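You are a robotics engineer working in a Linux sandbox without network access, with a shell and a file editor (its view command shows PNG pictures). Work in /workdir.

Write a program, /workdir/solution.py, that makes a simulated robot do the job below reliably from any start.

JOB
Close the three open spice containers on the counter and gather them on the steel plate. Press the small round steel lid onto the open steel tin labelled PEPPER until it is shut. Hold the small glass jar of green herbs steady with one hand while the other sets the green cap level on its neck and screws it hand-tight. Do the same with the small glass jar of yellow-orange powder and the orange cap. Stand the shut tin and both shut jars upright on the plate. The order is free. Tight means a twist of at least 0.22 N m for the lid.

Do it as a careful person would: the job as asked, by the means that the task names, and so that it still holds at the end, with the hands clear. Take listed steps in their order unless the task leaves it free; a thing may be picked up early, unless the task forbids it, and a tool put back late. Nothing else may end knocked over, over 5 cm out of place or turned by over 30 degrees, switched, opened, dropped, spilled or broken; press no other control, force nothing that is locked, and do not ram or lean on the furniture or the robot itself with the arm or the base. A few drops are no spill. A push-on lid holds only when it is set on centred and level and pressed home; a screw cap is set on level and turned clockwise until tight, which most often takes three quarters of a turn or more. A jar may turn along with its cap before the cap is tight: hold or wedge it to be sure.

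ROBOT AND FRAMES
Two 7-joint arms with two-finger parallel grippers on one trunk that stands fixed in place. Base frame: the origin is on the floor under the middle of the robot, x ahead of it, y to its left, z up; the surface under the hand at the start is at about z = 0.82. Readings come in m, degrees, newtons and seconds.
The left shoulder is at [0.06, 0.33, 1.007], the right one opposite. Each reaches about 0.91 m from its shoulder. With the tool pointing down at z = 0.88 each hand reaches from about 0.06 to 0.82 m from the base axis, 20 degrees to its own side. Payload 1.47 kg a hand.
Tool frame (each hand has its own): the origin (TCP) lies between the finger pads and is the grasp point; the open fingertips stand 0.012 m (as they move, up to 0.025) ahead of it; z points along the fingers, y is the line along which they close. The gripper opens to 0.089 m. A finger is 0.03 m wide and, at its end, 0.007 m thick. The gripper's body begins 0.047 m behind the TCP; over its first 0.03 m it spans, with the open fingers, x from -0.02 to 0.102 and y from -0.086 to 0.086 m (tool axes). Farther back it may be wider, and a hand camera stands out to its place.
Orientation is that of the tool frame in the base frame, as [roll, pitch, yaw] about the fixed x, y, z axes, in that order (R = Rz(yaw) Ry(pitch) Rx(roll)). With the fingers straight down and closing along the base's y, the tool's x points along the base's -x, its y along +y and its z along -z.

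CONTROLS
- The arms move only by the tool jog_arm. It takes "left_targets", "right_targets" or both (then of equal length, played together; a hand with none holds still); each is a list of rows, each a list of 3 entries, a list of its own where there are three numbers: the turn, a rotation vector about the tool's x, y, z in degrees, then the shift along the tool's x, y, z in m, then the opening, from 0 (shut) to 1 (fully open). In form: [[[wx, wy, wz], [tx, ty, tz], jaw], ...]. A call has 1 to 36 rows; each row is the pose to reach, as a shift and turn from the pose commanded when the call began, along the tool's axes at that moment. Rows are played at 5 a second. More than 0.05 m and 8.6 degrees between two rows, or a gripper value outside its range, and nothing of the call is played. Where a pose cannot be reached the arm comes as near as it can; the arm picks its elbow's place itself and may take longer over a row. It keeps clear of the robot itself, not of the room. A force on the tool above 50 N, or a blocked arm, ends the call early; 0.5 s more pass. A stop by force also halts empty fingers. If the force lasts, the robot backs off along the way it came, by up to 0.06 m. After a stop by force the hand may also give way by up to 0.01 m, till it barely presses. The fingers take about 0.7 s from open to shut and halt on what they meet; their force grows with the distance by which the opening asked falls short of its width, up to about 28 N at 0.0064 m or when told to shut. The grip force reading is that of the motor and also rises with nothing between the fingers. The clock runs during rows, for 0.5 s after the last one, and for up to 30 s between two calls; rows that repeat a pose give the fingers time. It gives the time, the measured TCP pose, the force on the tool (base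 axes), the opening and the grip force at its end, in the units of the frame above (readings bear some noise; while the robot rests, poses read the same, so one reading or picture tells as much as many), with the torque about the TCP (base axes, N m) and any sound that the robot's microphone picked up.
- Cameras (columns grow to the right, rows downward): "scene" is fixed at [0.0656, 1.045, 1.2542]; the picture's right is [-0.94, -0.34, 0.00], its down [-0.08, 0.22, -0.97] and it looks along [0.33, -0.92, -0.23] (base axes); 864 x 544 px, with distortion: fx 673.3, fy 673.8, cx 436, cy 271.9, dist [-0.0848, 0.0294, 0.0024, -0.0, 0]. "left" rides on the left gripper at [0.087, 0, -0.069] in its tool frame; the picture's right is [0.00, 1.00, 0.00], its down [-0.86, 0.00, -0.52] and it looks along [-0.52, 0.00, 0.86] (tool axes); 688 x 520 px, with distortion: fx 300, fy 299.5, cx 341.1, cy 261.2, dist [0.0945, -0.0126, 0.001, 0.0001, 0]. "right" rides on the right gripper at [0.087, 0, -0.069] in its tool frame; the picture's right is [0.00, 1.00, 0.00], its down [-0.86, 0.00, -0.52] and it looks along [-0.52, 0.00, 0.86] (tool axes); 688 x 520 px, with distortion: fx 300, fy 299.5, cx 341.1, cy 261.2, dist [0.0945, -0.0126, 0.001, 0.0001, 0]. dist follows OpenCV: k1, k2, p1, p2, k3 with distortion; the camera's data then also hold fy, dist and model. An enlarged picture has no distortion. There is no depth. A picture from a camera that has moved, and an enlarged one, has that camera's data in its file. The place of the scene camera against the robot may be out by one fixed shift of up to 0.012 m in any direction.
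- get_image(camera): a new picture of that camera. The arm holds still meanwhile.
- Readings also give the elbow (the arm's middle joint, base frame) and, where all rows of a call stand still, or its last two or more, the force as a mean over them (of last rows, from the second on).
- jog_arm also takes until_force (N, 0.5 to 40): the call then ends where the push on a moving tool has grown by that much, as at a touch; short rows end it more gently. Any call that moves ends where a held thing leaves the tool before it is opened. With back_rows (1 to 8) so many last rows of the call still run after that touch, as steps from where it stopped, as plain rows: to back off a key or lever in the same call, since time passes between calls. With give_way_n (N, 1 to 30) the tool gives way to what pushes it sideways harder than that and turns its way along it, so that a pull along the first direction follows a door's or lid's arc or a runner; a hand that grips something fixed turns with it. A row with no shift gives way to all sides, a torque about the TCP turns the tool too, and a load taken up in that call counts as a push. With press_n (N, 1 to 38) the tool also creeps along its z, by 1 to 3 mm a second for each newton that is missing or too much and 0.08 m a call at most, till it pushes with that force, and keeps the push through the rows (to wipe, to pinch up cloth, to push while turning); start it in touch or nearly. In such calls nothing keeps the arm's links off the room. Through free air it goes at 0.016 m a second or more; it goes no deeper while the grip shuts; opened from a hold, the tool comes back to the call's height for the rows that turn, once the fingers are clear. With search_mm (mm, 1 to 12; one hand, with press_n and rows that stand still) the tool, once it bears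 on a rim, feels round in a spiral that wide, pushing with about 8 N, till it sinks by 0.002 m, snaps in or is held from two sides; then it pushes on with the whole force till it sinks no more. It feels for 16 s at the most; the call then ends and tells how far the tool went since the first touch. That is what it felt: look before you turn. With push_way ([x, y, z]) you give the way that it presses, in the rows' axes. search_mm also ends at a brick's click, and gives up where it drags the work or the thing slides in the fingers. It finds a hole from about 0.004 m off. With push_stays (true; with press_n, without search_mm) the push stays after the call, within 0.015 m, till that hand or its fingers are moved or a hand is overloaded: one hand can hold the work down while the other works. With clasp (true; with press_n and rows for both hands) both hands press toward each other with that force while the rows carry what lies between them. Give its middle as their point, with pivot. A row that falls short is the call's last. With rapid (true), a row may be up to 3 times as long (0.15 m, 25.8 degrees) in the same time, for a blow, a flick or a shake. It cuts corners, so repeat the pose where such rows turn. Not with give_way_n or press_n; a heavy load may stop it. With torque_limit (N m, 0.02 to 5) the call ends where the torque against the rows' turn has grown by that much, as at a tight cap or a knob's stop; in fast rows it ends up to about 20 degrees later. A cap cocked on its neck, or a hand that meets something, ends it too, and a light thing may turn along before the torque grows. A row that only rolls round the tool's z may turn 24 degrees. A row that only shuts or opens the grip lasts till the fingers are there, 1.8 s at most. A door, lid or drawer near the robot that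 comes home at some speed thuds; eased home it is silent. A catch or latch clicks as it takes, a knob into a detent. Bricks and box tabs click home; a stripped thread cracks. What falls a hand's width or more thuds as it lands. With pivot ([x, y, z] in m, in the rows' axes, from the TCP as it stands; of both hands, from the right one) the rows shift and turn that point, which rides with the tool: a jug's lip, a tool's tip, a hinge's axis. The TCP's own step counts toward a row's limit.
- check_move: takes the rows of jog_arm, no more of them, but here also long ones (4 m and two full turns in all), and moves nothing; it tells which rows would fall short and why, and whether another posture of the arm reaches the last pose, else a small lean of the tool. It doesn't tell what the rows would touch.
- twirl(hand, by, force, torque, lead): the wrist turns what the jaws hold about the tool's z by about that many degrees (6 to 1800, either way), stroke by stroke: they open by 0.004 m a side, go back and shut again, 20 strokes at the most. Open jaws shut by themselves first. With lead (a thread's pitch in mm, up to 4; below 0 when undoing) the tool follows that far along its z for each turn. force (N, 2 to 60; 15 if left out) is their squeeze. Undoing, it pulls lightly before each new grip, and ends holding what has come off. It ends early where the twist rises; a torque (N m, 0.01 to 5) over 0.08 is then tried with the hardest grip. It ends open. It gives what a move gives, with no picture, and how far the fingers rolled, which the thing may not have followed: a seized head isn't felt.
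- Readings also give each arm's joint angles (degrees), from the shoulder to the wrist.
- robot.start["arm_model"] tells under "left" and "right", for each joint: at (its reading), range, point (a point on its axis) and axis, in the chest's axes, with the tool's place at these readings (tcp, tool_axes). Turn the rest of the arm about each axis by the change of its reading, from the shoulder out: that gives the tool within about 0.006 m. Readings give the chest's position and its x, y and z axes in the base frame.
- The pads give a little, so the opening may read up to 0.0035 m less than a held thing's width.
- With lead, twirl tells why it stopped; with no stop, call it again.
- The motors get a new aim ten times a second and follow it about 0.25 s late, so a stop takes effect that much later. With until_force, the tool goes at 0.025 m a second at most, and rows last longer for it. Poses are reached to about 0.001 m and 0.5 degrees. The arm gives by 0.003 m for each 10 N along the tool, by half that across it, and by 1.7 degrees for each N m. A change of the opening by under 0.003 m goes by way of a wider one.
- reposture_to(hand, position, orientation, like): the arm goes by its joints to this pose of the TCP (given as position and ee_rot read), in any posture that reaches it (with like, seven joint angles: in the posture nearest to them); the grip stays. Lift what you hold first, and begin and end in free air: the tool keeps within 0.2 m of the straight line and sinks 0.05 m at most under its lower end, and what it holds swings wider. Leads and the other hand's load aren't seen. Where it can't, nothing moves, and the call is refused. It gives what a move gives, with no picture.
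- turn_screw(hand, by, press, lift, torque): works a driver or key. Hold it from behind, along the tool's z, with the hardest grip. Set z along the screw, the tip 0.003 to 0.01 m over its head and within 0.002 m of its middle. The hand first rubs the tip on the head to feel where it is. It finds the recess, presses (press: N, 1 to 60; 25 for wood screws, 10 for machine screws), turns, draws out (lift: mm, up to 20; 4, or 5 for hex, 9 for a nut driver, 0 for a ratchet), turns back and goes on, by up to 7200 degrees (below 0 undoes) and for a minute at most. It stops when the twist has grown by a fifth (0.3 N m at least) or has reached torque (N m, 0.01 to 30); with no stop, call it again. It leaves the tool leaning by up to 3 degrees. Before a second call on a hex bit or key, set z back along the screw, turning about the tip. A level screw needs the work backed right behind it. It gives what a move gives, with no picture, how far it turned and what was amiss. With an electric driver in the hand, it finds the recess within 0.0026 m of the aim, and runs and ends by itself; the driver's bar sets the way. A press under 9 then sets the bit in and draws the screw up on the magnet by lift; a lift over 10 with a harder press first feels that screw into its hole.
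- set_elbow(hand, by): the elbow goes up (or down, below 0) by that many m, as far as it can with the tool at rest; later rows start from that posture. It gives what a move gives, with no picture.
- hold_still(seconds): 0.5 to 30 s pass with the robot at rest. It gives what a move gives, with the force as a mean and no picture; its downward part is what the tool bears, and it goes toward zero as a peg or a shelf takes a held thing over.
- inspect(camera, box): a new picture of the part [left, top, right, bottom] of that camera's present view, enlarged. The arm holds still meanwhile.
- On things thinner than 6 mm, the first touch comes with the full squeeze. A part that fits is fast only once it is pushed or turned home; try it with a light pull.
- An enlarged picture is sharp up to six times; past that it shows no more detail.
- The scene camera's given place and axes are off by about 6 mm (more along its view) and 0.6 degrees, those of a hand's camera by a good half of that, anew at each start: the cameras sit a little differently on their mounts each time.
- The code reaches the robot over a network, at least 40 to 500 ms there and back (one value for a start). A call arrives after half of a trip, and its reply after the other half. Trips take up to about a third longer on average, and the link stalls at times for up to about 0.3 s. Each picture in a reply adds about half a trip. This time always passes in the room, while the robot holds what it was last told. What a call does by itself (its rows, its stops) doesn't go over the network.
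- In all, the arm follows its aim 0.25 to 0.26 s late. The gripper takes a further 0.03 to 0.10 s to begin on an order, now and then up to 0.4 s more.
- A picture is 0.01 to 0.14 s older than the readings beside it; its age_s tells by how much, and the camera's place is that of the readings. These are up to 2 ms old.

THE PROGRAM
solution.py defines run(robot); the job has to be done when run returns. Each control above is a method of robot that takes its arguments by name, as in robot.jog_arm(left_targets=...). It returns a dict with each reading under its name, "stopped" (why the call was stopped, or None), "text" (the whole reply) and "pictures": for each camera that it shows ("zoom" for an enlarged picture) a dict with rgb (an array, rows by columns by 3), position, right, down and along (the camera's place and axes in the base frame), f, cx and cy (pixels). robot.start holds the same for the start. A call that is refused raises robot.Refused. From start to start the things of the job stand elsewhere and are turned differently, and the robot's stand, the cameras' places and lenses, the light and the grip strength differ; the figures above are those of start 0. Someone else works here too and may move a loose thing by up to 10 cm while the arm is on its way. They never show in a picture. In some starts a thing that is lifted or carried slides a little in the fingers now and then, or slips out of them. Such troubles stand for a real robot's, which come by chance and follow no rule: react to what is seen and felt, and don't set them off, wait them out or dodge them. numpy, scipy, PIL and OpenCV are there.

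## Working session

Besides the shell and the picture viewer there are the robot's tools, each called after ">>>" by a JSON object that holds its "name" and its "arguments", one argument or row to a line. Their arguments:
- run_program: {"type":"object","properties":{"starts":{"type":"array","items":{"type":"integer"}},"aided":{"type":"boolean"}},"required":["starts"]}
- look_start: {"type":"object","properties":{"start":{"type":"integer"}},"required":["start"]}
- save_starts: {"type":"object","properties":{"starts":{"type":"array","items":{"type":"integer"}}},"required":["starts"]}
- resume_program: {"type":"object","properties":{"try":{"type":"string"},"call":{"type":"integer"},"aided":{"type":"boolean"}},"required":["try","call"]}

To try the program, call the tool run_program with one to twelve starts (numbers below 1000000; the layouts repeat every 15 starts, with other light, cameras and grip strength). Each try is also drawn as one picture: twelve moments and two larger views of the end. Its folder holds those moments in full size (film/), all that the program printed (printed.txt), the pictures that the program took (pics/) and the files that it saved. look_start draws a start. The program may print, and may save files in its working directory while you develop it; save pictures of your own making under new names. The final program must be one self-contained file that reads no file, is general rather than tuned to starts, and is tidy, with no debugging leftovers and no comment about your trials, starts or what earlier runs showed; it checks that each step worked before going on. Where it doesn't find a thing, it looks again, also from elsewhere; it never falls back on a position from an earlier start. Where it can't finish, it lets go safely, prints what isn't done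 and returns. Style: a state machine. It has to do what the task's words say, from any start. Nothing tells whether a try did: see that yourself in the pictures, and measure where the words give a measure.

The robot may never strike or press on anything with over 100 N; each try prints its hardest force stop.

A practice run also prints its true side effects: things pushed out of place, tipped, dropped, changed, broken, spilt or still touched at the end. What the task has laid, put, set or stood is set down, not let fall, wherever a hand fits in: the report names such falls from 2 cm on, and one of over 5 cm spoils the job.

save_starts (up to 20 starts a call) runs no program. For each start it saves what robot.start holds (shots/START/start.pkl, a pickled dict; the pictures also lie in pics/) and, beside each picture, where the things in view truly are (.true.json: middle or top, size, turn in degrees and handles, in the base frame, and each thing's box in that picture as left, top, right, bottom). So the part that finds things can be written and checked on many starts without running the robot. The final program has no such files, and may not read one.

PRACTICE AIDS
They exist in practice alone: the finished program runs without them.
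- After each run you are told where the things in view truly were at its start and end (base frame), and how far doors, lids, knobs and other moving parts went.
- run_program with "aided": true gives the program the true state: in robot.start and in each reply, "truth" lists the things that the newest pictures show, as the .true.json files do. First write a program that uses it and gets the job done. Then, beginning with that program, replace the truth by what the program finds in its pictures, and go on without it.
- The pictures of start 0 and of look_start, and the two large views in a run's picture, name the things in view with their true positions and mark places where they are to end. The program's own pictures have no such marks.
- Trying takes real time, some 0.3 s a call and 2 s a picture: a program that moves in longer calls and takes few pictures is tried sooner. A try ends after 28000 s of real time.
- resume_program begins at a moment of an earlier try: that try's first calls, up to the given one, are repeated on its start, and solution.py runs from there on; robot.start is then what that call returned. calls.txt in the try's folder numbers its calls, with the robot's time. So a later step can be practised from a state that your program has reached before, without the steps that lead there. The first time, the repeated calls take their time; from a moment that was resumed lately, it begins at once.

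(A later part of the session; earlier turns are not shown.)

```bash
cd /workdir/dev; cat p3_plan.py
```

```text
# ---------------------------------------------------------------- the things and the room between them

PLATE_FLOOR, PLATE_FLOOR_RADIUS = COUNTER + 0.004, 0.086
SLOTS = ((0.036, 0.0), (0.049, -130.0), (0.049, 130.0))     # on the plate, for the tin, the first jar and the second
LEANING = 68.0                                  # dip of a hand that leans out to reach farther
TIPPING_DIPS = (120.0, 30.0)                    # a thing is tipped over by pitching the hand from the one to the other
HOP = (0.006, 0.016)                            # over the bare counter, things are carried between these heights
LOW_THINGS = 0.04                               # a lift that clears the plate and the loose covers
HOLD_HEIGHT, HOLD_DIP, HOLD_RUN = COUNTER + 0.059, 6.0, 0.08
LEAST_GAP, EASY_GAP = 0.006, 0.02


class Thing:
    """What is known about one of the things of the job."""

    def __init__(self, name):
        self.name, self.shape = name, SHAPES[name]
        self.xy, self.floor = None, COUNTER
        self.lost = False
        self.misses = []                        # places where a close look did not show it
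        self.cover = None                       # of a container: the lid or cap that is fitted to it
        self.shut = False
        self.setbacks = 0
        self.strayed = False                    # whether it last left the fingers other than planned
        self.upturned = False                   # of a cover
        self.lying = None                       # of a cap or a shut jar on its side: the azimuth of its axis
        self.turned = 0.0                       # of a cap: how far it has been screwed on

    @property
    def toppled(self):
        return self.shut and self.lying is not None

    @property
    def width(self):
        return 2 * max(self.shape.radius, self.cover.shape.radius if self.cover else 0.0)

    @property
    def length(self):
        return self.cover.shape.seat + self.cover.shape.height if self.cover else self.shape.height

    @property
    def radius(self):
        """The radius of the room that it takes up."""
        return math.hypot(self.width, self.length if self.toppled else 0.0) / 2

    @property
    def grip(self):
        """The height of the TCP over its floor when it is gripped from above."""
        return (self.cover if self.toppled else self).shape.grip

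    @property
    def face(self):
        """What shows of it from above: that part's name and the height of its foot."""
        return (self.cover.name, self.floor + self.cover.shape.seat) if self.cover else (self.name, self.floor)

    @property
    def top(self):
        return self.floor + (self.length if self.lying is None else self.width)

    @property
    def perched(self):
        """Whether it lies loose on top of a container."""
        return self.floor > PLATE_FLOOR

    @property
    def opening(self):
        """How wide the fingers go round it."""
        return min(self.width + 0.018, FULL_OPENING)

    def fills(self, width):
        """Whether fingers this far apart are round its widest part."""
        return self.width * math.cos(math.radians(FACET / 2)) - 0.0013 < width < self.width + 0.004

    def doubt(self, xy):
        """What counts against its being at this place: the way from where it was, and close looks that missed it there."""
        way = 0.0 if self.xy is None else distance(xy, self.xy)
        return 0.4 * way + 2.0 * way ** 2 + 0.12 * sum(distance(xy, miss) < 0.02 for miss in self.misses)

    def lose_cover(self):
        """Its cover has turned out not to be fitted; it lies on top or has fallen off."""
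        self.cover.xy, self.cover.floor, self.cover.strayed = self.xy, self.face[1] + 0.005, True
        self.cover = None


@dataclass(frozen=True)
class Carry:
    """How a thing gets to another place: the hand, its dip, and its azimuth at either end."""
    side: str
    dip: float
    first: float
    last: float


def block(*spans):
    """Points that fill a box."""
    lines = [np.linspace(first, last, math.ceil(abs(last - first) / 0.013) + 1) for first, last in spans]
    return np.stack(np.meshgrid(*lines), -1).reshape(-1, 3)


def hand_points(opening):
    """Points, in tool axes, on the body, camera, fingers and finger links of a hand."""
    half = opening / 2
    finger = np.concatenate([block((-0.016, 0.016), (half, half + 0.015), (-0.025, tip_length(opening))),
                             block((-0.016, 0.016), (half, half + 0.046), (-0.05, -0.025))])
    return np.concatenate([block((-0.028, 0.028), (-0.052, 0.052), (-0.045, -0.045)),
                           block((-0.038, 0.038), (-0.052, 0.052), (-0.075, -0.075)),
                           block((0.03, 0.112), (-0.016, 0.016), (-0.058, -0.058)),
                           block((-0.062, -0.03), (-0.018, 0.018), (-0.078, -0.078)),
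                           finger, finger * (1.0, -1.0, 1.0)])


def holder_points():
    """Points, in tool axes, that the level hand and its wrist pass on their way to a jar."""
    return np.concatenate([hand_points(FULL_OPENING),
                           block((-0.016, -0.016), (-0.09, 0.09), (-0.32 - HOLD_RUN, -0.025)),
                           block((0.0, 0.0), (0.09, 0.16), (-0.32 - HOLD_RUN, -0.18)),
                           block((-0.06, -0.06), (-0.025, 0.025), (-0.14 - HOLD_RUN, -0.075))])


def look_position(thing, xy, azimuth, dip):
    """Where the hand is when its camera looks at a thing from close by."""
    offset = {"plate": (0.0, 0.0, 0.25), "tin": (0.057, 0.0, 0.08)}.get(thing.face[0], (0.057, 0.0, 0.135))
    return at(xy, thing.top) - tool_axes(azimuth, dip) @ offset


def hold_position(xy, azimuth, back=0.0):
    return at(xy, HOLD_HEIGHT) - (0.006 + back) * tool_axes(azimuth, HOLD_DIP)[:, 2]


def stroke(xy, hold_azimuth):
    """The azimuths between which the right hand turns a cap, clear of the left hand's camera and of its own stop."""
    middle = radial("right", xy) + wrap(hold_azimuth - radial("right", xy))
    return middle + 50.0, max(middle - 40.0, radial("right", xy) - 145.0)


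def nearest_flats(flats, azimuth):
    """Of the azimuths at which the fingers meet flat sides, given by one of them, the nearest to `azimuth`."""
    return flats + FACET * np.round((azimuth - flats) / FACET)


class Layout:
    """The things on the counter, and where the hands find room among them."""

    def __init__(self):
        self.things = {name: Thing(name) for name in SHAPES}
        self.area = None                        # two corners of the part of the counter that the things were found on
        self.slot_turn = 90.0

    def __getitem__(self, name):
        return self.things[name]

    @property
    def apart(self):
        """The things that are not fitted to another."""
        covers = [thing.cover for thing in self.things.values()]
        return [thing for thing in self.things.values() if thing not in covers]

    def others(self, *ignored):
        return [thing for thing in self.apart if thing.xy is not None and thing not in ignored]

    def cover_for(self, container):
        return self[COVERS[container.name]]

    def floor_at(self, xy):
        return PLATE_FLOOR if distance(xy, self["plate"].xy) < self["plate"].radius else COUNTER

    def on_plate(self, thing):
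        return (thing.floor == PLATE_FLOOR and not thing.lost and not thing.toppled
                and distance(thing.xy, self["plate"].xy) + thing.shape.radius < PLATE_FLOOR_RADIUS)

    def gathered(self, container):
        return container.shut and self.on_plate(container) and not container.strayed

    def place(self, thing, xy, floor):
        """Note where a thing is. What stands on the plate goes along if that has been moved."""
        if thing.name == "plate" and thing.xy is not None and distance(xy, thing.xy) > 0.012:
            for other in self.others(thing):
                if other.floor == PLATE_FLOOR:
                    other.xy = other.xy + xy - thing.xy
        thing.xy, thing.floor = xy, floor

    def sightings(self, thing, views, found):
        """Where a thing may be, going by wide views and by the things found so far, as (score, xy, floor, lying).

        A shut jar that a close look has missed may have fallen over, so its cap is then looked for on the counter too.
        """
        name, foot = thing.face
        may_be_on_plate = thing.strayed or thing.floor == PLATE_FLOOR
        poses, options = [(foot - thing.floor, None if thing.shut else thing.lying)], []
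        if thing.shut and name.endswith("cap") and (thing.misses or thing.toppled):
            poses.append((0.012, thing.lying or 0.0))
        for height, lying in poses:
            for score, xy in candidates(views, name, COUNTER + height):
                beneath = [other.name for other in found if distance(xy, other.xy) < thing.width / 2 + other.width / 2 - 0.005]
                if not beneath or (beneath == ["plate"] and may_be_on_plate):
                    options.append((score, xy, self.floor_at(xy) if beneath else COUNTER, lying))
        for container in found:
            if thing.strayed and COVERS.get(container.name) == name:
                top = container.floor + thing.shape.seat + 0.005
                trust = 0.6 if name == "orange cap" else 1.0            # the powder in the open jar looks much like its cap
                options += [(trust * score, xy, top, thing.lying) for score, xy in candidates(views, name, top)
                            if distance(xy, container.xy) < container.radius]
        return options

    def measure(self, thing, view):
        """Update a thing's place from a close view; tells whether it shows there. On the plate less of an outline shows."""
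        name, foot = thing.face
        on_plate, rise, lying, upturned = thing.floor == PLATE_FLOOR, 0.0, None, False
        if thing.toppled:
            xy, lying, shown = fit_toppled(view, thing.name, at(thing.xy, thing.floor))
        elif thing.name in COVERS.values():
            xy, rise, shown, lying, upturned = fit_cover(view, thing.shape, at(thing.xy, foot))
        else:
            shape = LID_FACE if on_plate and name == "lid" else SHAPES[name]
            xy, rise, shown = fit_resting(view, shape, at(thing.xy, foot), on_jar=name.endswith("cap"),
                                          reach=0.06 if on_plate and thing.strayed else 0.02)
        if name == "lid":
            shown *= np.median(sample(view.plain(), view.project(at(xy, thing.top) + arc(0.01, 0.02, 0.0))))
        if shown < (0.35 if on_plate else 0.45) or not -0.035 < rise < 0.02:
            return False
        self.place(thing, xy, thing.floor)
        thing.lying, thing.upturned, thing.misses = lying, upturned, []
        return True

    def outside(self, xy):
        return np.maximum(self.area[0] - xy, xy - self.area[1]).max(-1)

    def gaps(self, points, *ignored):
        """How far each of these points is beside each thing, and above it; of the plate, only the rim counts."""
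        others = self.others(*ignored)
        out = np.linalg.norm(points[:, None, :2] - [thing.xy for thing in others], axis=-1)
        hollow = [PLATE_FLOOR_RADIUS if thing.name == "plate" else -1.0 for thing in others]
        return (np.maximum(out - [thing.radius for thing in others], hollow - out),
                points[:, 2:] - [thing.top for thing in others])

    def gap(self, points, *ignored):
        return np.maximum(*self.gaps(points, *ignored)).min()

    def grip(self, side, thing, foot=None, dip=DOWN):
        """The (merit, azimuth) of the best grip from above on a thing with its foot at this place, or None."""
        foot = at(thing.xy, thing.floor) if foot is None else foot
        position, points = foot + thing.grip * UP, hand_points(thing.opening)
        beneath = [other for other in self.others()
                   if other.top <= foot[2] + 0.01 and distance(other.xy, foot) < other.radius]
        swings = (-FACET / 2, 0.0, FACET / 2) if thing.name in FACETED and not thing.cover else (0.0,)
        ways = (0.0,) if thing.toppled else (0.0, 180.0)
        rolls = range(-140, 141, 10) if thing.lying is None else [wrap(thing.lying + way - radial(side, foot)) for way in ways]
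        options = []
        for roll in rolls:
            azimuth = radial(side, foot) + roll
            if all(reaches(side, place, azimuth, dip)
                   for place in (at(foot, TRAVEL_HEIGHT), look_position(thing, foot, azimuth, dip))):
                placed = position + np.concatenate([points @ tool_axes(azimuth + swing, dip).T for swing in swings])
                gap, overhang = self.gap(placed, thing, *beneath), max(self.outside(placed[:, :2]).max(), 0.0)
                if gap >= (0.0 if thing.strayed else LEAST_GAP):
                    options.append((min(gap, EASY_GAP) - 0.00004 * abs(roll) - 0.05 * overhang, azimuth))
        return max(options, default=None)

    def carry(self, thing, goal):
        """The best way to take a thing to where its foot is at `goal`, or None."""
        options = []
        for side in SHOULDER:
            for dip, cost in ((DOWN, 0.0), (LEANING, 0.01)) if thing.name in COVERS else ((DOWN, 0.0),):
                pick = self.grip(side, thing, dip=dip)
                place = pick and self.grip(side, thing, goal, dip)
                if place:
                    options.append((min(pick[0], place[0]) - cost, Carry(side, dip, pick[1], place[1])))
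        return max(options, key=lambda option: option[0], default=(0.0, None))[1]

    def way(self, thing, carry, goal):
        """The short legs on which a thing is carried over a place, round the tall things in between.

        Each is given by the x, y and azimuth at its end, and by how high the thing is lifted on it: 0 over the bare counter,
        and elsewhere so high that it passes even if it slides in the fingers.
        """
        first, last = np.append(thing.xy, carry.first), np.append(goal[:2], carry.last)
        hand, foot = hand_points(thing.width), arc(0.0, thing.radius, -thing.grip)[:, 1]
        crossed = [other for other in self.others()
                   if other.name == "plate" or min(distance(other.xy, first), distance(other.xy, last)) < other.radius]

        def points(pose, lift):
            position = at(pose, COUNTER + thing.grip + lift)
            return position + np.concatenate([hand @ tool_axes(pose[2], carry.dip).T, foot])

        def room(pose):
            in_reach = reaches(carry.side, at(pose, COUNTER + thing.grip + LOW_THINGS), pose[2], carry.dip)
            return self.gap(points(pose, LOW_THINGS), *crossed) if in_reach else -1.0

        def margin(pose):
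            return min(EASY_GAP, at_ends + 0.2 * min(distance(pose, first), distance(pose, last)))

        def lift(pose):
            beside, above = self.gaps(points(pose, 0.0), thing)
            needed = np.max(thing.shape.slide - above, where=beside < margin(pose), initial=0.0)
            return needed if needed > HOP[0] else 0.0

        def stretches(xy):
            corners = (first, np.append(xy, carry.last), last)
            return [np.linspace(a, b, math.ceil(max(distance(a, b) / 0.012, abs(b[2] - a[2]) / 15.0)) + 1)
                    for a, b in zip(corners, corners[1:])]

        at_ends = max(min(room(first), room(last)) - 0.004, 0.0)
        corners = sorted([last[:2], first[:2], *self.grid(0.04)],
                         key=lambda xy: distance(first, xy) + 1.001 * distance(xy, last))
        corner = next((xy for xy in corners if all(room(pose) >= margin(pose) for pose in np.concatenate(stretches(xy)))),
                      last[:2])
        legs = []
        for poses in stretches(corner):
            lifts = list(map(lift, poses))
            steps = zip(poses[1:], map(max, lifts, lifts[1:]))
            for _, leg in groupby(steps, key=lambda step: (step[1] > 0.0, distance(step[0], poses[0]) // 0.048)):
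                ends, needs = zip(*leg)
                legs.append((ends[-1], max(needs)))
        return legs

    def hold(self, jar):
        """The azimuth from which the left hand best holds a jar for the right hand, or None."""
        points, options = holder_points(), []
        for roll in range(-60, -29, 5):
            azimuth = radial("left", jar.xy) + roll
            first, last = stroke(jar.xy, azimuth)
            wrist = distance(hold_position(jar.xy, azimuth, 0.24), SHOULDER["left"])
            if (0.30 < wrist < 0.62 and first - last >= 45.0
                    and reaches("right", look_position(jar, jar.xy, first, DOWN), first)):
                placed = hold_position(jar.xy, azimuth) + points @ tool_axes(azimuth, HOLD_DIP).T
                gap = self.gap(placed, jar, self.cover_for(jar))
                if gap >= LEAST_GAP:
                    options.append((min(gap, EASY_GAP) - 0.0002 * abs(roll + 45), azimuth))
        return max(options, default=(0.0, None))[1]

    def closing_side(self, container):
        """How many of a container and its cover are out of reach for the hand best placed to close it, and that hand."""
        def cover_fault(side):
            return not (container.cover or self.grip(side, self.cover_for(container)))

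        if container.name != "tin":
            return (self.hold(container) is None) + cover_fault("right"), "right"
        return min(((not self.grip(side, container)) + cover_fault(side), side) for side in SHOULDER)

    def slot(self, container):
        """Where a container's foot goes on the plate: its own place there, or the nearest one with room."""
        plate, tin = self["plate"], self["tin"]
        jars = sorted((self["green jar"], self["orange jar"]), key=lambda jar: (not self.gathered(jar), jar is not container))
        slots = dict(zip((tin, *jars), SLOTS))

        def own_place(thing, turn):
            radius, angle = slots[thing]
            return at(plate.xy + radius * heading(turn + angle), PLATE_FLOOR)

        def served(thing, foot):
            return (all(distance(foot, other.xy) > thing.radius + other.radius + 0.01 for other in self.others(thing, plate))
                    and any(self.grip(side, thing, foot, dip) for side in SHOULDER for dip in (DOWN, LEANING)))

        if not any(map(self.gathered, slots)):
            self.slot_turn = next((turn for turn in (90.0, 60.0, 120.0, 30.0, 150.0, 0.0, 180.0)
                                   if all(served(thing, own_place(thing, turn)) for thing in slots)), 90.0)
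        places = [own_place(container, self.slot_turn + turn) for turn in sorted(range(-170, 181, 10), key=abs)]
        return next((foot for foot in places if served(container, foot)), places[0])

    def hindrances(self, container):
        """How much keeps the next step with a container from being done where the things now stand; 0 if nothing does."""
        return int(not self.carry(container, self.slot(container))) if container.shut else self.closing_side(container)[0]

    def grid(self, spacing):
        return np.stack(np.meshgrid(*[np.arange(least, most, spacing) for least, most in zip(*self.area)]), -1).reshape(-1, 2)

    def is_free(self, thing, xy, margin):
        return all(distance(xy, other.xy) > thing.radius + other.radius + margin for other in self.others(thing))

    def free_places(self, thing):
        """Places on the counter with room for a thing, the nearest first."""
        places = [xy for xy in self.grid(0.02) if self.outside(xy) < 0.01 - thing.radius and self.is_free(thing, xy, 0.03)]
        return sorted(places, key=lambda xy: distance(xy, thing.xy))

    def helpful_move(self, container):
        """The shortest move, as a thing and its new place, after which less hinders the work on a container; or two Nones."""
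        def helps(thing, xy):
            home, (thing.xy, thing.floor) = (thing.xy, thing.floor), (xy, COUNTER)
            left = self.hindrances(container)
            thing.xy, thing.floor = home
            return left < present

        present = self.hindrances(container)
        movable = [thing for thing in self.others(self["plate"])
                   if not thing.lost and (thing in (container, self.cover_for(container)) or helps(thing, None))]
        moves = [(thing, xy) for thing in movable for xy in self.free_places(thing)]
        for thing, xy in sorted(moves, key=lambda move: (self.gathered(move[0]), distance(move[0].xy, move[1]))):
            if (self.carry(thing, at(xy, COUNTER))
                    and all(helps(thing, xy + 0.01 * heading(angle)) for angle in (0, 90, 180, 270))):
                return thing, xy
        return None, None

    def tipping_place(self, thing):
        """A hand and a place where it has room to tip a thing over, or two Nones. The hand points away from its shoulder."""
        points = np.concatenate([hand_points(thing.opening), block((-0.05, -0.05), (-0.05, 0.05), (-0.25, -0.1))])
        sides = [side for side in SHOULDER if self.grip(side, thing)]
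        for xy in self.free_places(thing):
            for side in sides:
                azimuth = radial(side, xy)
                placed = at(xy, COUNTER + 0.025) + np.concatenate([points @ tool_axes(azimuth, dip).T
                                                                   for dip in (*TIPPING_DIPS, DOWN)])
                if (0.42 < distance(xy, SHOULDER[side]) < 0.56 and self.outside(xy + 0.13 * heading(azimuth)) < 0.05
                        and self.gap(placed, thing) > 0.012):
                    return side, xy
        return None, None
```

```bash
cd /workdir/dev; cat p2_vision.py p2b_survey.py
```

```text
# ---------------------------------------------------------------- what the things look like

@dataclass(frozen=True)
class Shape:
    """A round thing. Heights count from its foot."""
    radius: float
    height: float
    rings: tuple                                # the (radius, height) rings that make its outline
    colour: str
    grip: float = 0.0                           # height of the TCP when it is gripped from above
    slide: float = 0.014                        # how far it may slide down in that grip unnoticed
    seat: float = 0.0                           # of a cover: its foot's height on the container


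CAP_RINGS = ((0.0195, 0.001), (0.0195, 0.016))
JAR_RINGS = ((0.0213, 0.004), (0.0217, 0.070), (0.0173, 0.098))
SHAPES = {
    "plate": Shape(0.104, 0.020, ((0.104, 0.020),), "steel"),
    "green jar": Shape(0.0215, 0.100, JAR_RINGS, "olive", grip=0.073, slide=0.019),
    "orange jar": Shape(0.0215, 0.100, JAR_RINGS, "yellow", grip=0.073, slide=0.019),
    "tin": Shape(0.036, 0.075, ((0.036, 0.075),), "steel", grip=0.065, slide=0.023),
    "lid": Shape(0.0395, 0.014, ((0.0379, 0.0125),), "steel", grip=0.018, seat=0.064),
    "green cap": Shape(0.0195, 0.018, CAP_RINGS, "green", grip=0.027, seat=0.086),
    "orange cap": Shape(0.0195, 0.018, CAP_RINGS, "orange", grip=0.027, seat=0.086),
}
LID_FACE = replace(SHAPES["lid"], rings=((0.0355, 0.014),), colour="smooth")      # tells the lid from the plate under it
COVERS = {"tin": "lid", "green jar": "green cap", "orange jar": "orange cap"}
FACETED, FACET = ("tin", "lid"), 30.0           # these have twelve flat sides, and fit together only side to side


def ramp(values, low, high):
    return np.clip((values - low) / (high - low), 0.0, 1.0)


def arc(inner, outer, z, first=0.0, last=345.0, count=24):
    """Pairs of level points on either side of a ring's edge."""
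    angles = np.radians(np.linspace(first, last, count))
    rays = np.column_stack([np.cos(angles), np.sin(angles), np.zeros(count)])
    return np.stack([inner * rays + z * UP, outer * rays + z * UP], 1)


def sample(image, pixels):
    """The image's values at these (column, row) places, 0 outside of it."""
    flat = pixels.reshape(-1, 2).astype(np.float32)
    padded = np.resize(flat, (math.ceil(len(flat) / 1024), 1024, 2))
    values = cv2.remap(image, padded, None, cv2.INTER_LINEAR)
    return values.reshape(-1, *image.shape[2:])[:len(flat)].reshape(*pixels.shape[:-1], *image.shape[2:])


class View:
    """A picture and its camera, which sits off its given place by `shift`."""

    def __init__(self, picture, shift=0.0):
        self.rgb = picture["rgb"].astype(np.float32)
        self.axes = np.column_stack([picture["right"], picture["down"], picture["along"]])
        self.origin = np.array(picture["position"]) + shift
        self.focal = np.array([picture["f"], picture.get("fy", picture["f"])])
        self.centre = np.array([picture["cx"], picture["cy"]])
        self.k1, self.k2 = picture.get("dist", (0.0, 0.0))[:2]

    def project(self, points):
        local = (points - self.origin) @ self.axes
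        flat = local[..., :2] / np.maximum(local[..., 2:], 1e-3)
        spread = np.minimum((flat ** 2).sum(-1, keepdims=True), 3.0)
        return flat * (1 + self.k1 * spread + self.k2 * spread ** 2) * self.focal + self.centre

    def scale(self, point):
        """Pixels to the metre at this point."""
        return self.focal[0] / max((point - self.origin) @ self.axes[:, 2], 0.01)

    def signal(self, colour):
        """An image that is high on a thing of this colour and falls at its outline."""
        red, green, blue = np.moveaxis(self.rgb, -1, 0)
        if colour == "steel":
            return np.log(self.rgb.mean(-1) + 20.0)
        if colour == "smooth":
            return ramp(cv2.morphologyEx(self.rgb.mean(-1), cv2.MORPH_GRADIENT, np.ones((3, 3))), 35.0, 6.0)
        tint = {"green": green - red, "olive": green - blue, "orange": red - blue, "yellow": red - blue}[colour]
        return 2.0 * tint / (self.rgb.max(-1) + 60.0)

    def plain(self):
        """An image that is 1 where the picture is bright and not yellowish, as on the lid's face, and 0 elsewhere."""
        value = self.rgb.max(-1) + 1.0
        return ramp(value, 70.0, 120.0) * ramp((self.rgb[..., 1] - self.rgb[..., 2]) / value, 0.16, 0.09)


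def outline(view, shape, foot, axes, count=96):
    """Points on a thing's outline as this view sees it, counted from its foot, and the outward normals in the picture."""
    angles = np.linspace(0, 2 * np.pi, count, endpoint=False)
    points = np.concatenate([np.column_stack([r * np.cos(angles), r * np.sin(angles), np.full(count, z)])
                             for r, z in shape.rings]) @ axes.T
    pixels = view.project(foot + points)
    hull = ConvexHull(pixels).vertices
    hull = np.append(hull, hull[0])
    along = np.append(0.0, np.cumsum(np.linalg.norm(np.diff(pixels[hull], axis=0), axis=1)))
    even = np.linspace(0, along[-1], count, endpoint=False)
    points = np.column_stack([np.interp(even, along, points[hull, k]) for k in range(3)])
    pixels = view.project(foot + points)
    tangents = np.roll(pixels, -1, 0) - np.roll(pixels, 1, 0)
    normals = np.column_stack([tangents[:, 1], -tangents[:, 0]])
    return points, normals / np.linalg.norm(normals, axis=1, keepdims=True)


def edge_slopes(image, blur):
    smooth = cv2.GaussianBlur(image, (0, 0), blur)
    return np.dstack([cv2.Sobel(smooth, cv2.CV_32F, 1, 0), cv2.Sobel(smooth, cv2.CV_32F, 0, 1)]) * (blur * 2.5 / 8)


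def find_edges(slopes, pixels, normals, span):
    """For each outline point, the place of the steepest fall within `span` pixels along its normal, and that fall."""
    steps = np.linspace(-span, span, 41)
    places = pixels[:, None] + steps[:, None] * normals[:, None]
    falls = -(sample(slopes, places) * normals[:, None]).sum(-1)
    best, rows = falls.argmax(1), np.arange(len(pixels))
    return places[rows, best], np.where((best > 0) & (best < 40), falls[rows, best], 0.0)


def fit_resting(view, shape, guess, axes=np.eye(3), on_jar=False, reach=0.02):
    """Fit a thing's outline with its foot's middle within reach of `guess`. Of a cap on a jar, the jar's side is left out.

    Gives its foot's place, how much higher than the guess its size makes it seem, and the share of its outline that shows.
    """
    middle = np.mean([z for _, z in shape.rings]) * axes[:, 2]
    image, scale = view.signal(shape.colour), view.scale(guess + shape.height * axes[:, 2])
    downward = view.project(guess - 0.05 * UP) - view.project(guess)

    def free_outline(foot):
        points, normals = outline(view, shape, foot, axes)
        free = normals @ downward < (0.2 if on_jar else 2.0) * np.linalg.norm(downward)
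        return points[free], normals[free]

    points, normals = free_outline(guess)
    shifts = np.stack(np.meshgrid(*[np.arange(-reach, reach + 0.0005, 0.001)] * 2, [0.0]), -1).reshape(-1, 3)
    coarse = edge_slopes(image, max(1.0, 0.0007 * scale))
    falls = -(sample(coarse, view.project(guess + shifts[:, None] + points)) * normals).sum(-1)
    foot = guess + shifts[np.clip(falls, 0.0, 0.4).mean(1).argmax()]
    fine = edge_slopes(image, max(0.8, 0.0002 * scale))
    for span in (0.003, 0.002, 0.0012):
        points, normals = free_outline(foot)
        edges, falls = find_edges(fine, view.project(foot + points), normals, max(span * scale, 2.0))
        weights = np.clip(falls / 0.3, 0.0, 1.0)

        def misfit(place):
            return ((view.project(place + points) - edges) * normals).sum(1) / scale

        foot = least_squares(lambda place: np.append(weights * misfit(place), 0.02 * (place[2] - guess[2])),
                             foot, loss="cauchy", f_scale=0.0003, x_scale=0.001).x
    shown = (falls > 0.15) & (np.abs(misfit(foot)) < max(0.0008, 1.0 / scale))
    sight, rise = foot + middle - view.origin, foot[2] - guess[2]
    return (foot - sight * rise / sight[2])[:2], rise, shown.mean()


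def groove_depth(view, shape, foot):
    """How much darker a cover's upper face is just inside its rim than to either side, as it is on an upturned one."""
    radius, height = shape.rings[-1]
    rays = np.linspace(*arc(0.6 * radius, 0.98 * radius, height, last=350.0, count=36).swapaxes(0, 1), 30, axis=1)
    values = sample(cv2.GaussianBlur(view.signal("steel"), (0, 0), 1.0), view.project(foot + rays))
    inside, outside = np.maximum.accumulate(values, 1), np.maximum.accumulate(values[:, ::-1], 1)[:, ::-1]
    return np.median((np.minimum(inside, outside) - values).max(1))


def fit_cover(view, shape, guess):
    """Fit a loose cover.

    Gives what fit_resting gives, the azimuth of its axis if it lies on its side, and whether it is upturned.
    """
    def on_side(azimuth):
        axes = tool_axes(azimuth, 0.0)
        half = axes[:, 2] * shape.height / 2
        drum = replace(shape, rings=((shape.radius, -0.0005), (shape.radius, shape.height + 0.0005)))
        xy, rise, shown = fit_resting(view, drum, guess + shape.radius * UP - half, axes)
        return xy + half[:2], rise, shown, azimuth, False

    xy, rise, shown = fit_resting(view, shape, guess)
    fits = [(xy, rise, shown, None, groove_depth(view, shape, at(xy, guess[2])) > 0.17)]
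    if shown < 0.6 and shape.colour != "steel":
        fits += map(on_side, range(0, 180, 10))
    return max(fits, key=lambda fit: fit[2])


def fit_toppled(view, name, guess):
    """Fit a shut jar that lies on its side, by the colours of its cap and of its contents above and below the label.

    Gives its middle, the azimuth toward its cap, and how well it matches, from 0 to 1.
    """
    def band(along, radius, *ends):
        sides = arc(radius - 0.004, radius + 0.004, 0.0215, 90.0, 270.0, 2) + (along, 0.0, 0.0)
        return np.concatenate([sides, [[(along, across, 0.03), (end, across, 0.03)] for end in ends for across in (-0.012, 0.012)]])

    jar, cap = SHAPES[name], SHAPES[COVERS[name]]
    bands = [(cap.colour, band(0.043, cap.radius, 0.056, 0.028)), (jar.colour, band(0.010, jar.radius, 0.024)),
             (jar.colour, band(-0.043, jar.radius, -0.055))]
    images = {colour: cv2.GaussianBlur(view.signal(colour), (0, 0), 0.0015 * view.scale(guess)) for colour, _ in bands}
    places = guess + np.stack(np.meshgrid(*[np.arange(-0.06, 0.061, 0.003)] * 2, [0.0]), -1).reshape(-1, 1, 1, 3)

    def fit(azimuth):
        turn = Rotation.from_euler("z", azimuth, degrees=True).as_matrix()
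        values = [sample(images[colour], view.project(places + pairs @ turn.T)) for colour, pairs in bands]
        scores = np.prod([np.tanh(2.0 * (value[..., 0] - value[..., 1])).mean(1).clip(0.0) for value in values], 0) ** (1 / 3)
        return places[scores.argmax(), 0, 0, :2], azimuth, scores.max()

    return max(map(fit, range(-180, 180, 4)), key=lambda result: result[2])


# ---------------------------------------------------------------- finding things in wide views

def flanks(inner, outer, heights):
    return np.concatenate([arc(inner, outer, z, 90.0, 270.0, 2) for z in heights])


def probes(name, slack):
    """Groups of (mask, point pairs); on the thing the mask is high at each first point and low at the second.

    The points count from its foot: away from the camera, across, and up.
    """
    shape = SHAPES[name]
    radius, z = shape.rings[0]
    if name == "tin":
        return [("ridge", arc(radius - 0.0006, radius + slack + 0.003, z)),
                ("ridge", arc(radius - 0.0006, radius - slack - 0.004, z))]
    if shape.colour == "steel":
        face = [("plain", arc(0.015, radius + slack + 0.004, z))] if name == "lid" else []
        return [("steel", arc(radius - slack, radius + slack, z)), *face]
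    if name.endswith("cap"):
        return [(shape.colour, np.concatenate([arc(0.014, 0.023 + slack, 0.016, -90.0, 90.0, 7),
                                               arc(0.012, 0.023 + slack, 0.002, 90.0, 270.0, 7)]))]
    wide = 0.024 + slack
    return [(shape.colour, np.concatenate([flanks(0.011, wide, (0.054, 0.061, 0.068)), flanks(0.003, wide, (0.058, 0.066))])),
            (shape.colour + " or label", np.concatenate([flanks(0.012, wide, (0.022, 0.036)),
                                                         arc(0.012, wide, 0.008, 90.0, 270.0, 7)]))]


class WideView(View):
    """A hand camera's whole picture, with masks for the colours of the things."""

    HUES = {"green": (98.0, 155.0, 0.22), "olive": (56.0, 92.0, 0.22),          # first and last hue, and least saturation
            "orange": (14.0, 46.0, 0.34), "yellow": (31.0, 56.0, 0.50)}

    def __init__(self, picture, shift=0.0):
        super().__init__(picture, shift)
        hue, saturation, value = np.moveaxis(cv2.cvtColor(self.rgb / 255.0, cv2.COLOR_RGB2HSV), -1, 0)
        label = ramp(value, 0.5, 0.7) * ramp(saturation, 0.35, 0.25)
        self.masks = {"steel": np.log(self.rgb.min(-1) + 20.0) / 0.7, "plain": self.plain()}
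        self.masks["ridge"] = 2.0 * self.masks["steel"]
        for colour, (first, last, least) in self.HUES.items():
            self.masks[colour] = (ramp(hue, first - 4, first + 4) * ramp(hue, last + 4, last - 4)
                                  * ramp(saturation, least - 0.08, least + 0.08) * ramp(value, 0.15, 0.3))
            self.masks[colour + " or label"] = np.maximum(self.masks[colour], label)
        self.masks = {key: mask.astype(np.float32) for key, mask in self.masks.items()}
        self.clear = np.ones(hue.shape, np.float32)
        rows, columns = hue.shape
        for side in (-1, 1):
            finger = np.array([(108, 50), (180, 50), (345, 200), (345, 260), (108, 260)]) * (side, 1) + self.centre
            cv2.fillPoly(self.clear, [finger.astype(np.int32)], 0.0)
        cv2.rectangle(self.clear, (0, 0), (columns - 1, rows - 1), 0.0, 4)

    def likeness(self, name, feet, slack):
        """How much the picture looks like this thing standing at each of these places, and how much of it would show."""
        away = (feet - self.origin) * (1.0, 1.0, 0.0) + (1e-6, 0.0, 0.0)
        away /= np.linalg.norm(away, axis=1, keepdims=True)
        frames = np.stack([away, np.cross(UP, away), np.broadcast_to(UP, away.shape)], 1)
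        scores, shown = [], []
        for key, pairs in probes(name, slack):
            pixels = self.project(feet[:, None] + pairs.reshape(-1, 3) @ frames).reshape(len(feet), -1, 2, 2)
            mask, seen = self.masks[key], sample(self.clear, pixels[:, :, 0])
            peaks = cv2.dilate(mask, np.ones((3, 3) if slack > 0.003 else (2, 2), np.uint8)) if key == "ridge" else mask
            contrast = np.clip(sample(peaks, pixels[:, :, 0]) - sample(mask, pixels[:, :, 1]), -0.5, 1.0)
            scores.append(np.maximum((contrast * seen).sum(1) / (seen.sum(1) + 0.5), 0.0))
            shown.append(seen.mean(1))
        return np.prod(scores, 0) ** (1.0 / len(scores)), np.mean(shown, 0) ** 2


def candidates(views, name, floor=COUNTER):
    """The likeliest places of a thing within the robot's reach, as (score, xy), best first."""
    grid = np.stack(np.meshgrid(np.arange(0.24, 0.82, 0.005), np.arange(-0.64, 0.56, 0.005), [floor]), -1).reshape(-1, 3)
    nearby = np.stack(np.meshgrid(*[np.linspace(-0.0075, 0.0075, 11)] * 2, [0.0]), -1).reshape(-1, 3)

    def pooled(results):
        scores, shown = np.array(results).transpose(1, 0, 2)
        return (scores * shown).sum(0) / (shown.sum(0) + 0.15)

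    rough = pooled([view.likeness(name, grid, 0.005) for view in views])
    found = []
    for _ in range(8):
        peak = grid[rough.argmax()]
        rough[np.linalg.norm(grid - peak, axis=1) < 0.025] = -1.0
        results = [view.likeness(name, peak + nearby, 0.0025) for view in views]
        bests = [(score * shown).argmax() for score, shown in results]
        weights = np.array([score[k] * shown[k] for k, (score, shown) in zip(bests, results)]) + 1e-6
        score = pooled([(score[[k]], shown[[k]]) for k, (score, shown) in zip(bests, results)])[0]
        found.append((score, (peak + weights @ nearby[bests] / weights.sum())[:2]))
    return sorted(found, key=lambda candidate: -candidate[0])
```

```bash
cd /workdir/dev; cat p1_motion.py hooks.py
```

```text
"""Close the pepper tin and the two spice jars, and stand all three on the steel plate."""
import math
from dataclasses import dataclass, replace
from enum import Enum, auto
from itertools import groupby

import cv2
import numpy as np
from scipy.optimize import least_squares
from scipy.spatial import ConvexHull
from scipy.spatial.transform import Rotation

COUNTER = 0.82
UP = np.array([0.0, 0.0, 1.0])
SHOULDER = {"left": np.array([0.06, 0.33, 1.007]), "right": np.array([0.06, -0.33, 1.007])}
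OUTWARD = {"left": 1.0, "right": -1.0}
FULL_OPENING, EMPTY = 0.089, 0.01               # of the fingers; narrower than EMPTY they hold nothing
TRAVEL_HEIGHT = 0.975                           # at this height an empty hand clears the jars
DOWN = 90.0                                     # dip of a hand that points straight down


class Trouble(Exception):
    """A step did not work out."""


# ---------------------------------------------------------------- geometry

def wrap(degrees):
    return (degrees + 180.0) % 360.0 - 180.0


def heading(degrees):
    return np.array([math.cos(math.radians(degrees)), math.sin(math.radians(degrees))])


def bearing(vector):
    return math.degrees(math.atan2(vector[1], vector[0]))


def at(xy, z):
    return np.array([xy[0], xy[1], z], float)


def distance(a, b):
    return math.hypot(a[0] - b[0], a[1] - b[1])


def tool_axes(azimuth, dip):
    """Axes of a hand whose fingers point `dip` degrees below the horizon toward `azimuth`.

    The fingers close level. The camera is on top, or toward the azimuth if they point straight down.
    """
    ahead, sin, cos = at(heading(azimuth), 0.0), math.sin(math.radians(dip)), math.cos(math.radians(dip))
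    x, z = sin * ahead + cos * UP, cos * ahead - sin * UP
    return np.column_stack([x, np.cross(z, x), z])


def radial(side, xy):
    """Azimuth from a shoulder to a place."""
    return bearing(np.asarray(xy)[:2] - SHOULDER[side][:2])


def tip_length(opening):
    """How far the fingertips stand ahead of the TCP; the fingers swing on links."""
    return math.sqrt(0.0547 ** 2 - (opening / 2 - 0.0095) ** 2) - 0.030


def reaches(side, position, azimuth, dip=DOWN):
    """Whether a hand that points about down gets to this pose with some reach and wrist roll to spare."""
    wrist = position - 0.247 * tool_axes(azimuth, dip)[:, 2] - SHOULDER[side]
    out = math.hypot(wrist[0], wrist[1]) - 0.076
    roll = abs(wrap(azimuth - radial(side, position)))
    return out > 0.15 and math.hypot(out, wrist[2]) < 0.632 and roll <= (150.0 if dip == DOWN else 60.0)


def upright_posture(side, xy):
    """Rough joint angles, elbow up, of an arm whose hand points down."""
    return [-OUTWARD[side] * radial(side, xy), -22.0, 0.0, 110.0, 0.0, 80.0, 0.0]


def level_posture(xy):
    """Rough joint angles, elbow up, of the left arm when its hand lies level and points to the right."""
    stretch = distance(xy, SHOULDER["left"]) - 0.55
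    return [-radial("left", xy) - 22.0, 18.0 + 120.0 * stretch, 0.0, 128.0 - 200.0 * stretch, 110.0, 72.0, -155.0]


# ---------------------------------------------------------------- arms

class Link:
    """The robot and its latest readings."""

    def __init__(self, robot):
        self.robot = robot
        self.readings = robot.start

    def call(self, control, **arguments):
        try:
            reply = getattr(self.robot, control)(**arguments)
        except self.robot.Refused as refusal:
            raise Trouble(f"{control} was refused: {refusal}") from refusal
        if "left_position" in reply:
            self.readings = reply
        return reply

    def heard(self, sound):
        """Whether the last move made this sound."""
        return sound in self.readings["text"]


class Arm:
    """One arm, moved by poses in the base frame: position, azimuth and dip."""

    def __init__(self, link, side):
        self.link, self.side = link, side
        self.opening = FULL_OPENING
        self.mount = None                       # how far its camera sits off its given place, in tool axes
        self.load = None                        # the thing that it carries
        self.load_foot = None                   # the middle of that thing's foot, in tool axes
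        self.resync()

    def read(self, name):
        return self.link.readings[f"{self.side}_{name}"]

    @property
    def position(self):
        return np.array(self.read("position"))

    @property
    def axes(self):
        return Rotation.from_euler("xyz", self.read("ee_rot"), degrees=True).as_matrix()

    @property
    def load_place(self):
        return self.position + self.axes @ self.load_foot

    def resync(self):
        """Take the measured pose for the commanded one."""
        self.aim, self.aim_axes = self.position, self.axes
        self.azimuth = bearing(self.aim_axes[:, 1]) + 90.0
        fingers = self.aim_axes[:, 2]
        self.dip = math.degrees(math.atan2(-fingers[2], fingers[:2] @ heading(self.azimuth)))

    def play(self, poses, **options):
        """Play (position, axes) poses as the rows of one call."""
        rows = [[Rotation.from_matrix(self.aim_axes.T @ axes).as_rotvec(degrees=True).tolist(),
                 (self.aim_axes.T @ (position - self.aim)).tolist(),
                 self.opening / FULL_OPENING] for position, axes in poses]
        return self.link.call("jog_arm", **{f"{self.side}_targets": rows}, **options)

    def unwound(self, position, azimuth):
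        """The value of this azimuth that the wrist gets to without running into its stop."""
        roll = OUTWARD[self.side] * self.read("joint angles")[6]
        now = roll + wrap(self.azimuth - radial(self.side, self.aim) - roll)
        swing = wrap(radial(self.side, position) - radial(self.side, self.aim))
        return self.azimuth + swing + wrap(azimuth - radial(self.side, position)) - now

    def move(self, position=None, azimuth=None, dip=None, step=0.04, turn=8.0, rest=0, **options):
        """Go straight to a pose. Gives the reply; a stop ends the move where it is."""
        position = self.aim if position is None else np.array(position, float)
        dip = self.dip if dip is None else dip
        if azimuth is None or azimuth == self.azimuth:
            azimuth = self.azimuth
        elif dip > 45.0:
            azimuth = self.unwound(position, azimuth)
        else:
            azimuth = self.azimuth + wrap(azimuth - self.azimuth)
        first = np.array([*self.aim, self.azimuth, self.dip])
        change = np.array([*position, azimuth, dip]) - first
        count = max(1, math.ceil(np.linalg.norm(change[:3]) / step), math.ceil(math.hypot(*change[3:]) / turn))
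        way = [first + change * min(1.0, k / count) for k in range(1, count + rest + 1)]
        calls = max(math.ceil(len(way) / 36), math.ceil(abs(change[3]) / 160.0), 1)
        for part in np.array_split(way, calls):
            poses = [(row[:3], tool_axes(*row[3:])) for row in part]
            origin, reply = self.aim, self.play(poses, **options)
            (self.aim, self.aim_axes), (self.azimuth, self.dip) = poses[-1], part[-1][3:]
            if reply["stopped"]:
                line = self.aim - origin
                if "row's line" in reply["stopped"] and line.any() and not change[3:].any():
                    self.aim = origin + line * ((self.position - origin) @ line) / (line @ line)
                else:
                    self.resync()
                if "left the tool" not in reply["stopped"]:
                    break
                if self.load:
                    raise Trouble(f"the {self.load.name} has slipped out of the fingers")
                return self.move(position, azimuth, dip, step, turn, rest, **options)
        return reply

    def near_aim(self, metres, degrees):
        turn = Rotation.from_matrix(self.aim_axes.T @ self.axes).magnitude()
        return np.linalg.norm(self.position - self.aim) < metres and math.degrees(turn) < degrees

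    def go(self, position=None, azimuth=None, dip=None, **options):
        """A move through free air that has to arrive."""
        position = self.aim if position is None else position
        azimuth, dip = self.azimuth if azimuth is None else azimuth, self.dip if dip is None else dip
        for _ in range(3):
            stopped = self.move(position, azimuth, dip, **options)["stopped"]
            if stopped:
                raise Trouble(f"the {self.side} hand was {stopped}")
            if not self.near_aim(0.0025, 1.0):
                self.move(rest=1)
            if self.near_aim(0.0025, 1.0):
                return
            self.resync()
        raise Trouble(f"the {self.side} hand falls short of its goal")

    def rise(self):
        if self.aim[2] < TRAVEL_HEIGHT - 0.005:
            self.go(at(self.aim, TRAVEL_HEIGHT), step=0.03)

    def fly(self, position, azimuth, dip=DOWN):
        """Go to a pose by way of a height that clears everything on the counter."""
        self.rise()
        if position[2] < TRAVEL_HEIGHT - 0.005:
            self.go(at(position, TRAVEL_HEIGHT), azimuth, dip)
        self.go(position, azimuth, dip, rest=1)

    def lower(self, z, force=4.0, step=0.004):
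        """Go down to a height or to the first touch; tells whether it touched."""
        return bool(self.move(at(self.aim, z), step=step, until_force=force)["stopped"])

    def set_opening(self, opening):
        """Open or shut the fingers; gives the width that they then read."""
        self.opening = min(opening, FULL_OPENING)
        self.play([(self.aim, self.aim_axes)])
        return self.read("gripper_width")

    def repose(self, position, azimuth, dip, like):
        """Change to another posture by the joints, in free air."""
        angles = Rotation.from_matrix(tool_axes(azimuth, dip)).as_euler("xyz", degrees=True)
        reply = self.link.call("reposture_to", hand=self.side, position=list(map(float, position)),
                               orientation=angles.tolist(), like=list(map(float, like)))
        self.resync()
        if reply["stopped"] or np.linalg.norm(self.position - position) > 0.01:
            raise Trouble(f"the {self.side} arm did not get into its posture")


# ================================================================ DEV HOOKS
import pickle as _pickle, time as _time, traceback as _tb
MOST_TROUBLES = 7
_LOG = []; _TRUTH = [None]
_NAMES = {'lid': 'pepper tin lid', 'tin': 'pepper tin', 'plate': 'steel dinner plate', 'cap': 'lid', 'jar': 'spice jar'}
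def _true(name, near):
    T = [t for t in (_TRUTH[0] or []) if t['name'] == _NAMES[name.split()[-1]]]
    return min(T, key=lambda t: np.linalg.norm(np.array(t['centre'])[:len(near)] - near)) if T else None
_call = Link.call
_N = [0]; _F = open('trace.txt', 'w'); _TAG = ['']; _JOB = [None]
def _p(*a): print(*a, file=_F, flush=True)
def _call2(self, control, **kw):
    r = _call(self, control, **kw); _N[0] += 1
    if r.get('truth'): _TRUTH[0] = r['truth']
    extra = [l[:200] for l in r['text'].split('\n') if l.startswith(('heard', 'the left tool went', 'the right tool went'))]
    if r.get('stopped') or extra:
        s = 'left' if 'left_targets' in kw or kw.get('hand') == 'left' else 'right'
        _p('     call', _N[0], s[0], r.get(s + '_position'), 'F', r.get(s + '_force'), 'w', r.get(s + '_gripper_width'),
           (r.get('stopped') or '').replace('the force on the tool changed by as much as was asked', 'touch').split('; the commanded')[0][:120], extra or '')
    for k, pic in r.get('pictures', {}).items():
        _LOG.append(dict(n=_N[0], key=k, side=kw.get('camera'), pic=pic, truth=r.get('truth'), tag=_TAG[0], mount=_JOB[0].arms[kw.get('camera') or 'left'].mount,
                         known={t.name: (t.xy, t.floor, t.face) for t in _JOB[0].layout.apart},
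                         readings={k: v for k, v in self.readings.items() if k not in ('pictures', 'arm_model', 'truth', 'text')}))
    return r
Link.call = _call2
def _wrap_state(name):
    f = getattr(Job, name)
    def g(self):
        _p(f'{name.upper()} call {_N[0]} t {self.link.readings["time_s"]}', self.container.name if self.container else '')
        _TAG[0] = name
        try: return f(self)
        except Trouble as e:
            _p('  TROUBLE', e, 'call', _N[0], {s: (a.read('position'), a.read('gripper_width')) for s, a in self.arms.items()}); raise
    setattr(Job, name, g)
for _s in State:
    if _s is not State.DONE: _wrap_state(_s.name.lower())
_fit = fit_resting; _fitc = fit_cover; _LAST = [None]
def fit_resting(*a, **k):
    _LAST[0] = _fit(*a, **k); return _LAST[0]
def fit_cover(*a, **k):
    _LAST[0] = _fitc(*a, **k); return _LAST[0]
_fitt = fit_toppled
def fit_toppled(*a, **k):
    r = _fitt(*a, **k); _LAST[0] = (r[0], 0.0, r[2], r[1], True); return r
_measure = Layout.measure
def _measure2(self, thing, view):
    before, face = thing.xy, thing.face
    ok = _measure(self, thing, view)
    xy, rise, shown, *more = _LAST[0]; t = _true(thing.name, xy)
    _LOG[-1].setdefault('measured', []).append((thing.name, face, before)); _LOG[-1]['tag'] = 'locate ' + _LOG[-1]['measured'][0][0]
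    _p(f'   measure call {_N[0]} {_LOG[-1]["side"][0]} {thing.name}/{face[0]} xy {xy.round(4)} moved {distance(xy, before) * 1000:.1f} rise {rise * 1000:.1f} shown {shown:.2f}' + ' REJECTED' * (not ok), more if any(more) else '',
       t and f'ERR {((xy - t["centre"][:2]) * 1000).round(1)} z {t["centre"][2]} tilt {t.get("tilt")} yaw {t.get("yaw")}' or '')
    return ok
Layout.measure = _measure2
_flats = Job.feel_flats
def _flats2(self, arm, thing):
    v = _flats(self, arm, thing); t = _true(thing.name, thing.xy)
    _p(f'   flats {thing.name} {v:.1f}', t and f'ERR {(v - t["yaw"]) % 30 - 15:.1f}' or ''); return v
Job.feel_flats = _flats2
_cp = Job.check_place; _cands = candidates; _LASTC = [None]
def candidates(*a, **k):
    _LASTC[0] = _cands(*a, **k); return _LASTC[0]
def _cp2(self, arm, thing, tol):
    tag = _TAG[0]; _TAG[0] = 'over ' + thing.name
    try: _cp(self, arm, thing, tol)
    finally: _TAG[0] = tag; _p('   place check', thing.name, *[f'{distance(xy, thing.xy) * 1000:.0f}/{s:.2f}' for s, xy in _LASTC[0][:3]])
Job.check_place = _cp2
_way = Layout.way
def _way2(self, thing, carry, goal):
    t = _time.process_time(); legs = _way(self, thing, carry, goal)
    _p(f'   way {thing.name} {carry.side[0]} dip {carry.dip:.0f} az {carry.first:.0f}>{carry.last:.0f} lifts', *[f'{l * 1000:.0f}' for _, l in legs], f'({_time.process_time() - t:.1f}s)'); return legs
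Layout.way = _way2
_twist = Job.twist
def _twist2(self):
    v = _twist(self); a = self.arms['right']
    _F.write(f'[{a.azimuth:.0f} {v:.2f}] '); return v
Job.twist = _twist2
_wd = Job.withdraw
def _wd2(self):
    _p(''); _wd(self)
Job.withdraw = _wd2
_ident = Job.identify
def _ident2(self, views):
    m = _ident(self, views); _p('   identify', {t.name: None if t.xy is None else t.xy.round(3).tolist() + [t.floor] * bool(t.floor != COUNTER) + ['LOST'] * bool(t.lost) + ['TOPPLED'] * bool(t.toppled) for t in self.layout.apart}, m); return m
Job.identify = _ident2
def _main(job): job.run()
def run(robot):
    job = _JOB[0] = Job(robot)
    try: _main(job)
    except Exception: _p(_tb.format_exc()); print(_tb.format_exc()[-600:])
    _p('END t', job.link.readings['time_s'], 'calls', _N[0], 'troubles', job.troubles, {s: a.mount for s, a in job.arms.items()})
    print('troubles', job.troubles)
    for e in _LOG: e['pic'] = {k: (cv2.imencode('.jpg', v, [cv2.IMWRITE_JPEG_QUALITY, 96, cv2.IMWRITE_JPEG_SAMPLING_FACTOR, 0x111111])[1] if k == 'rgb' else v) for k, v in e['pic'].items()}
    _pickle.dump(_LOG, open('log.pkl', 'wb'))
```

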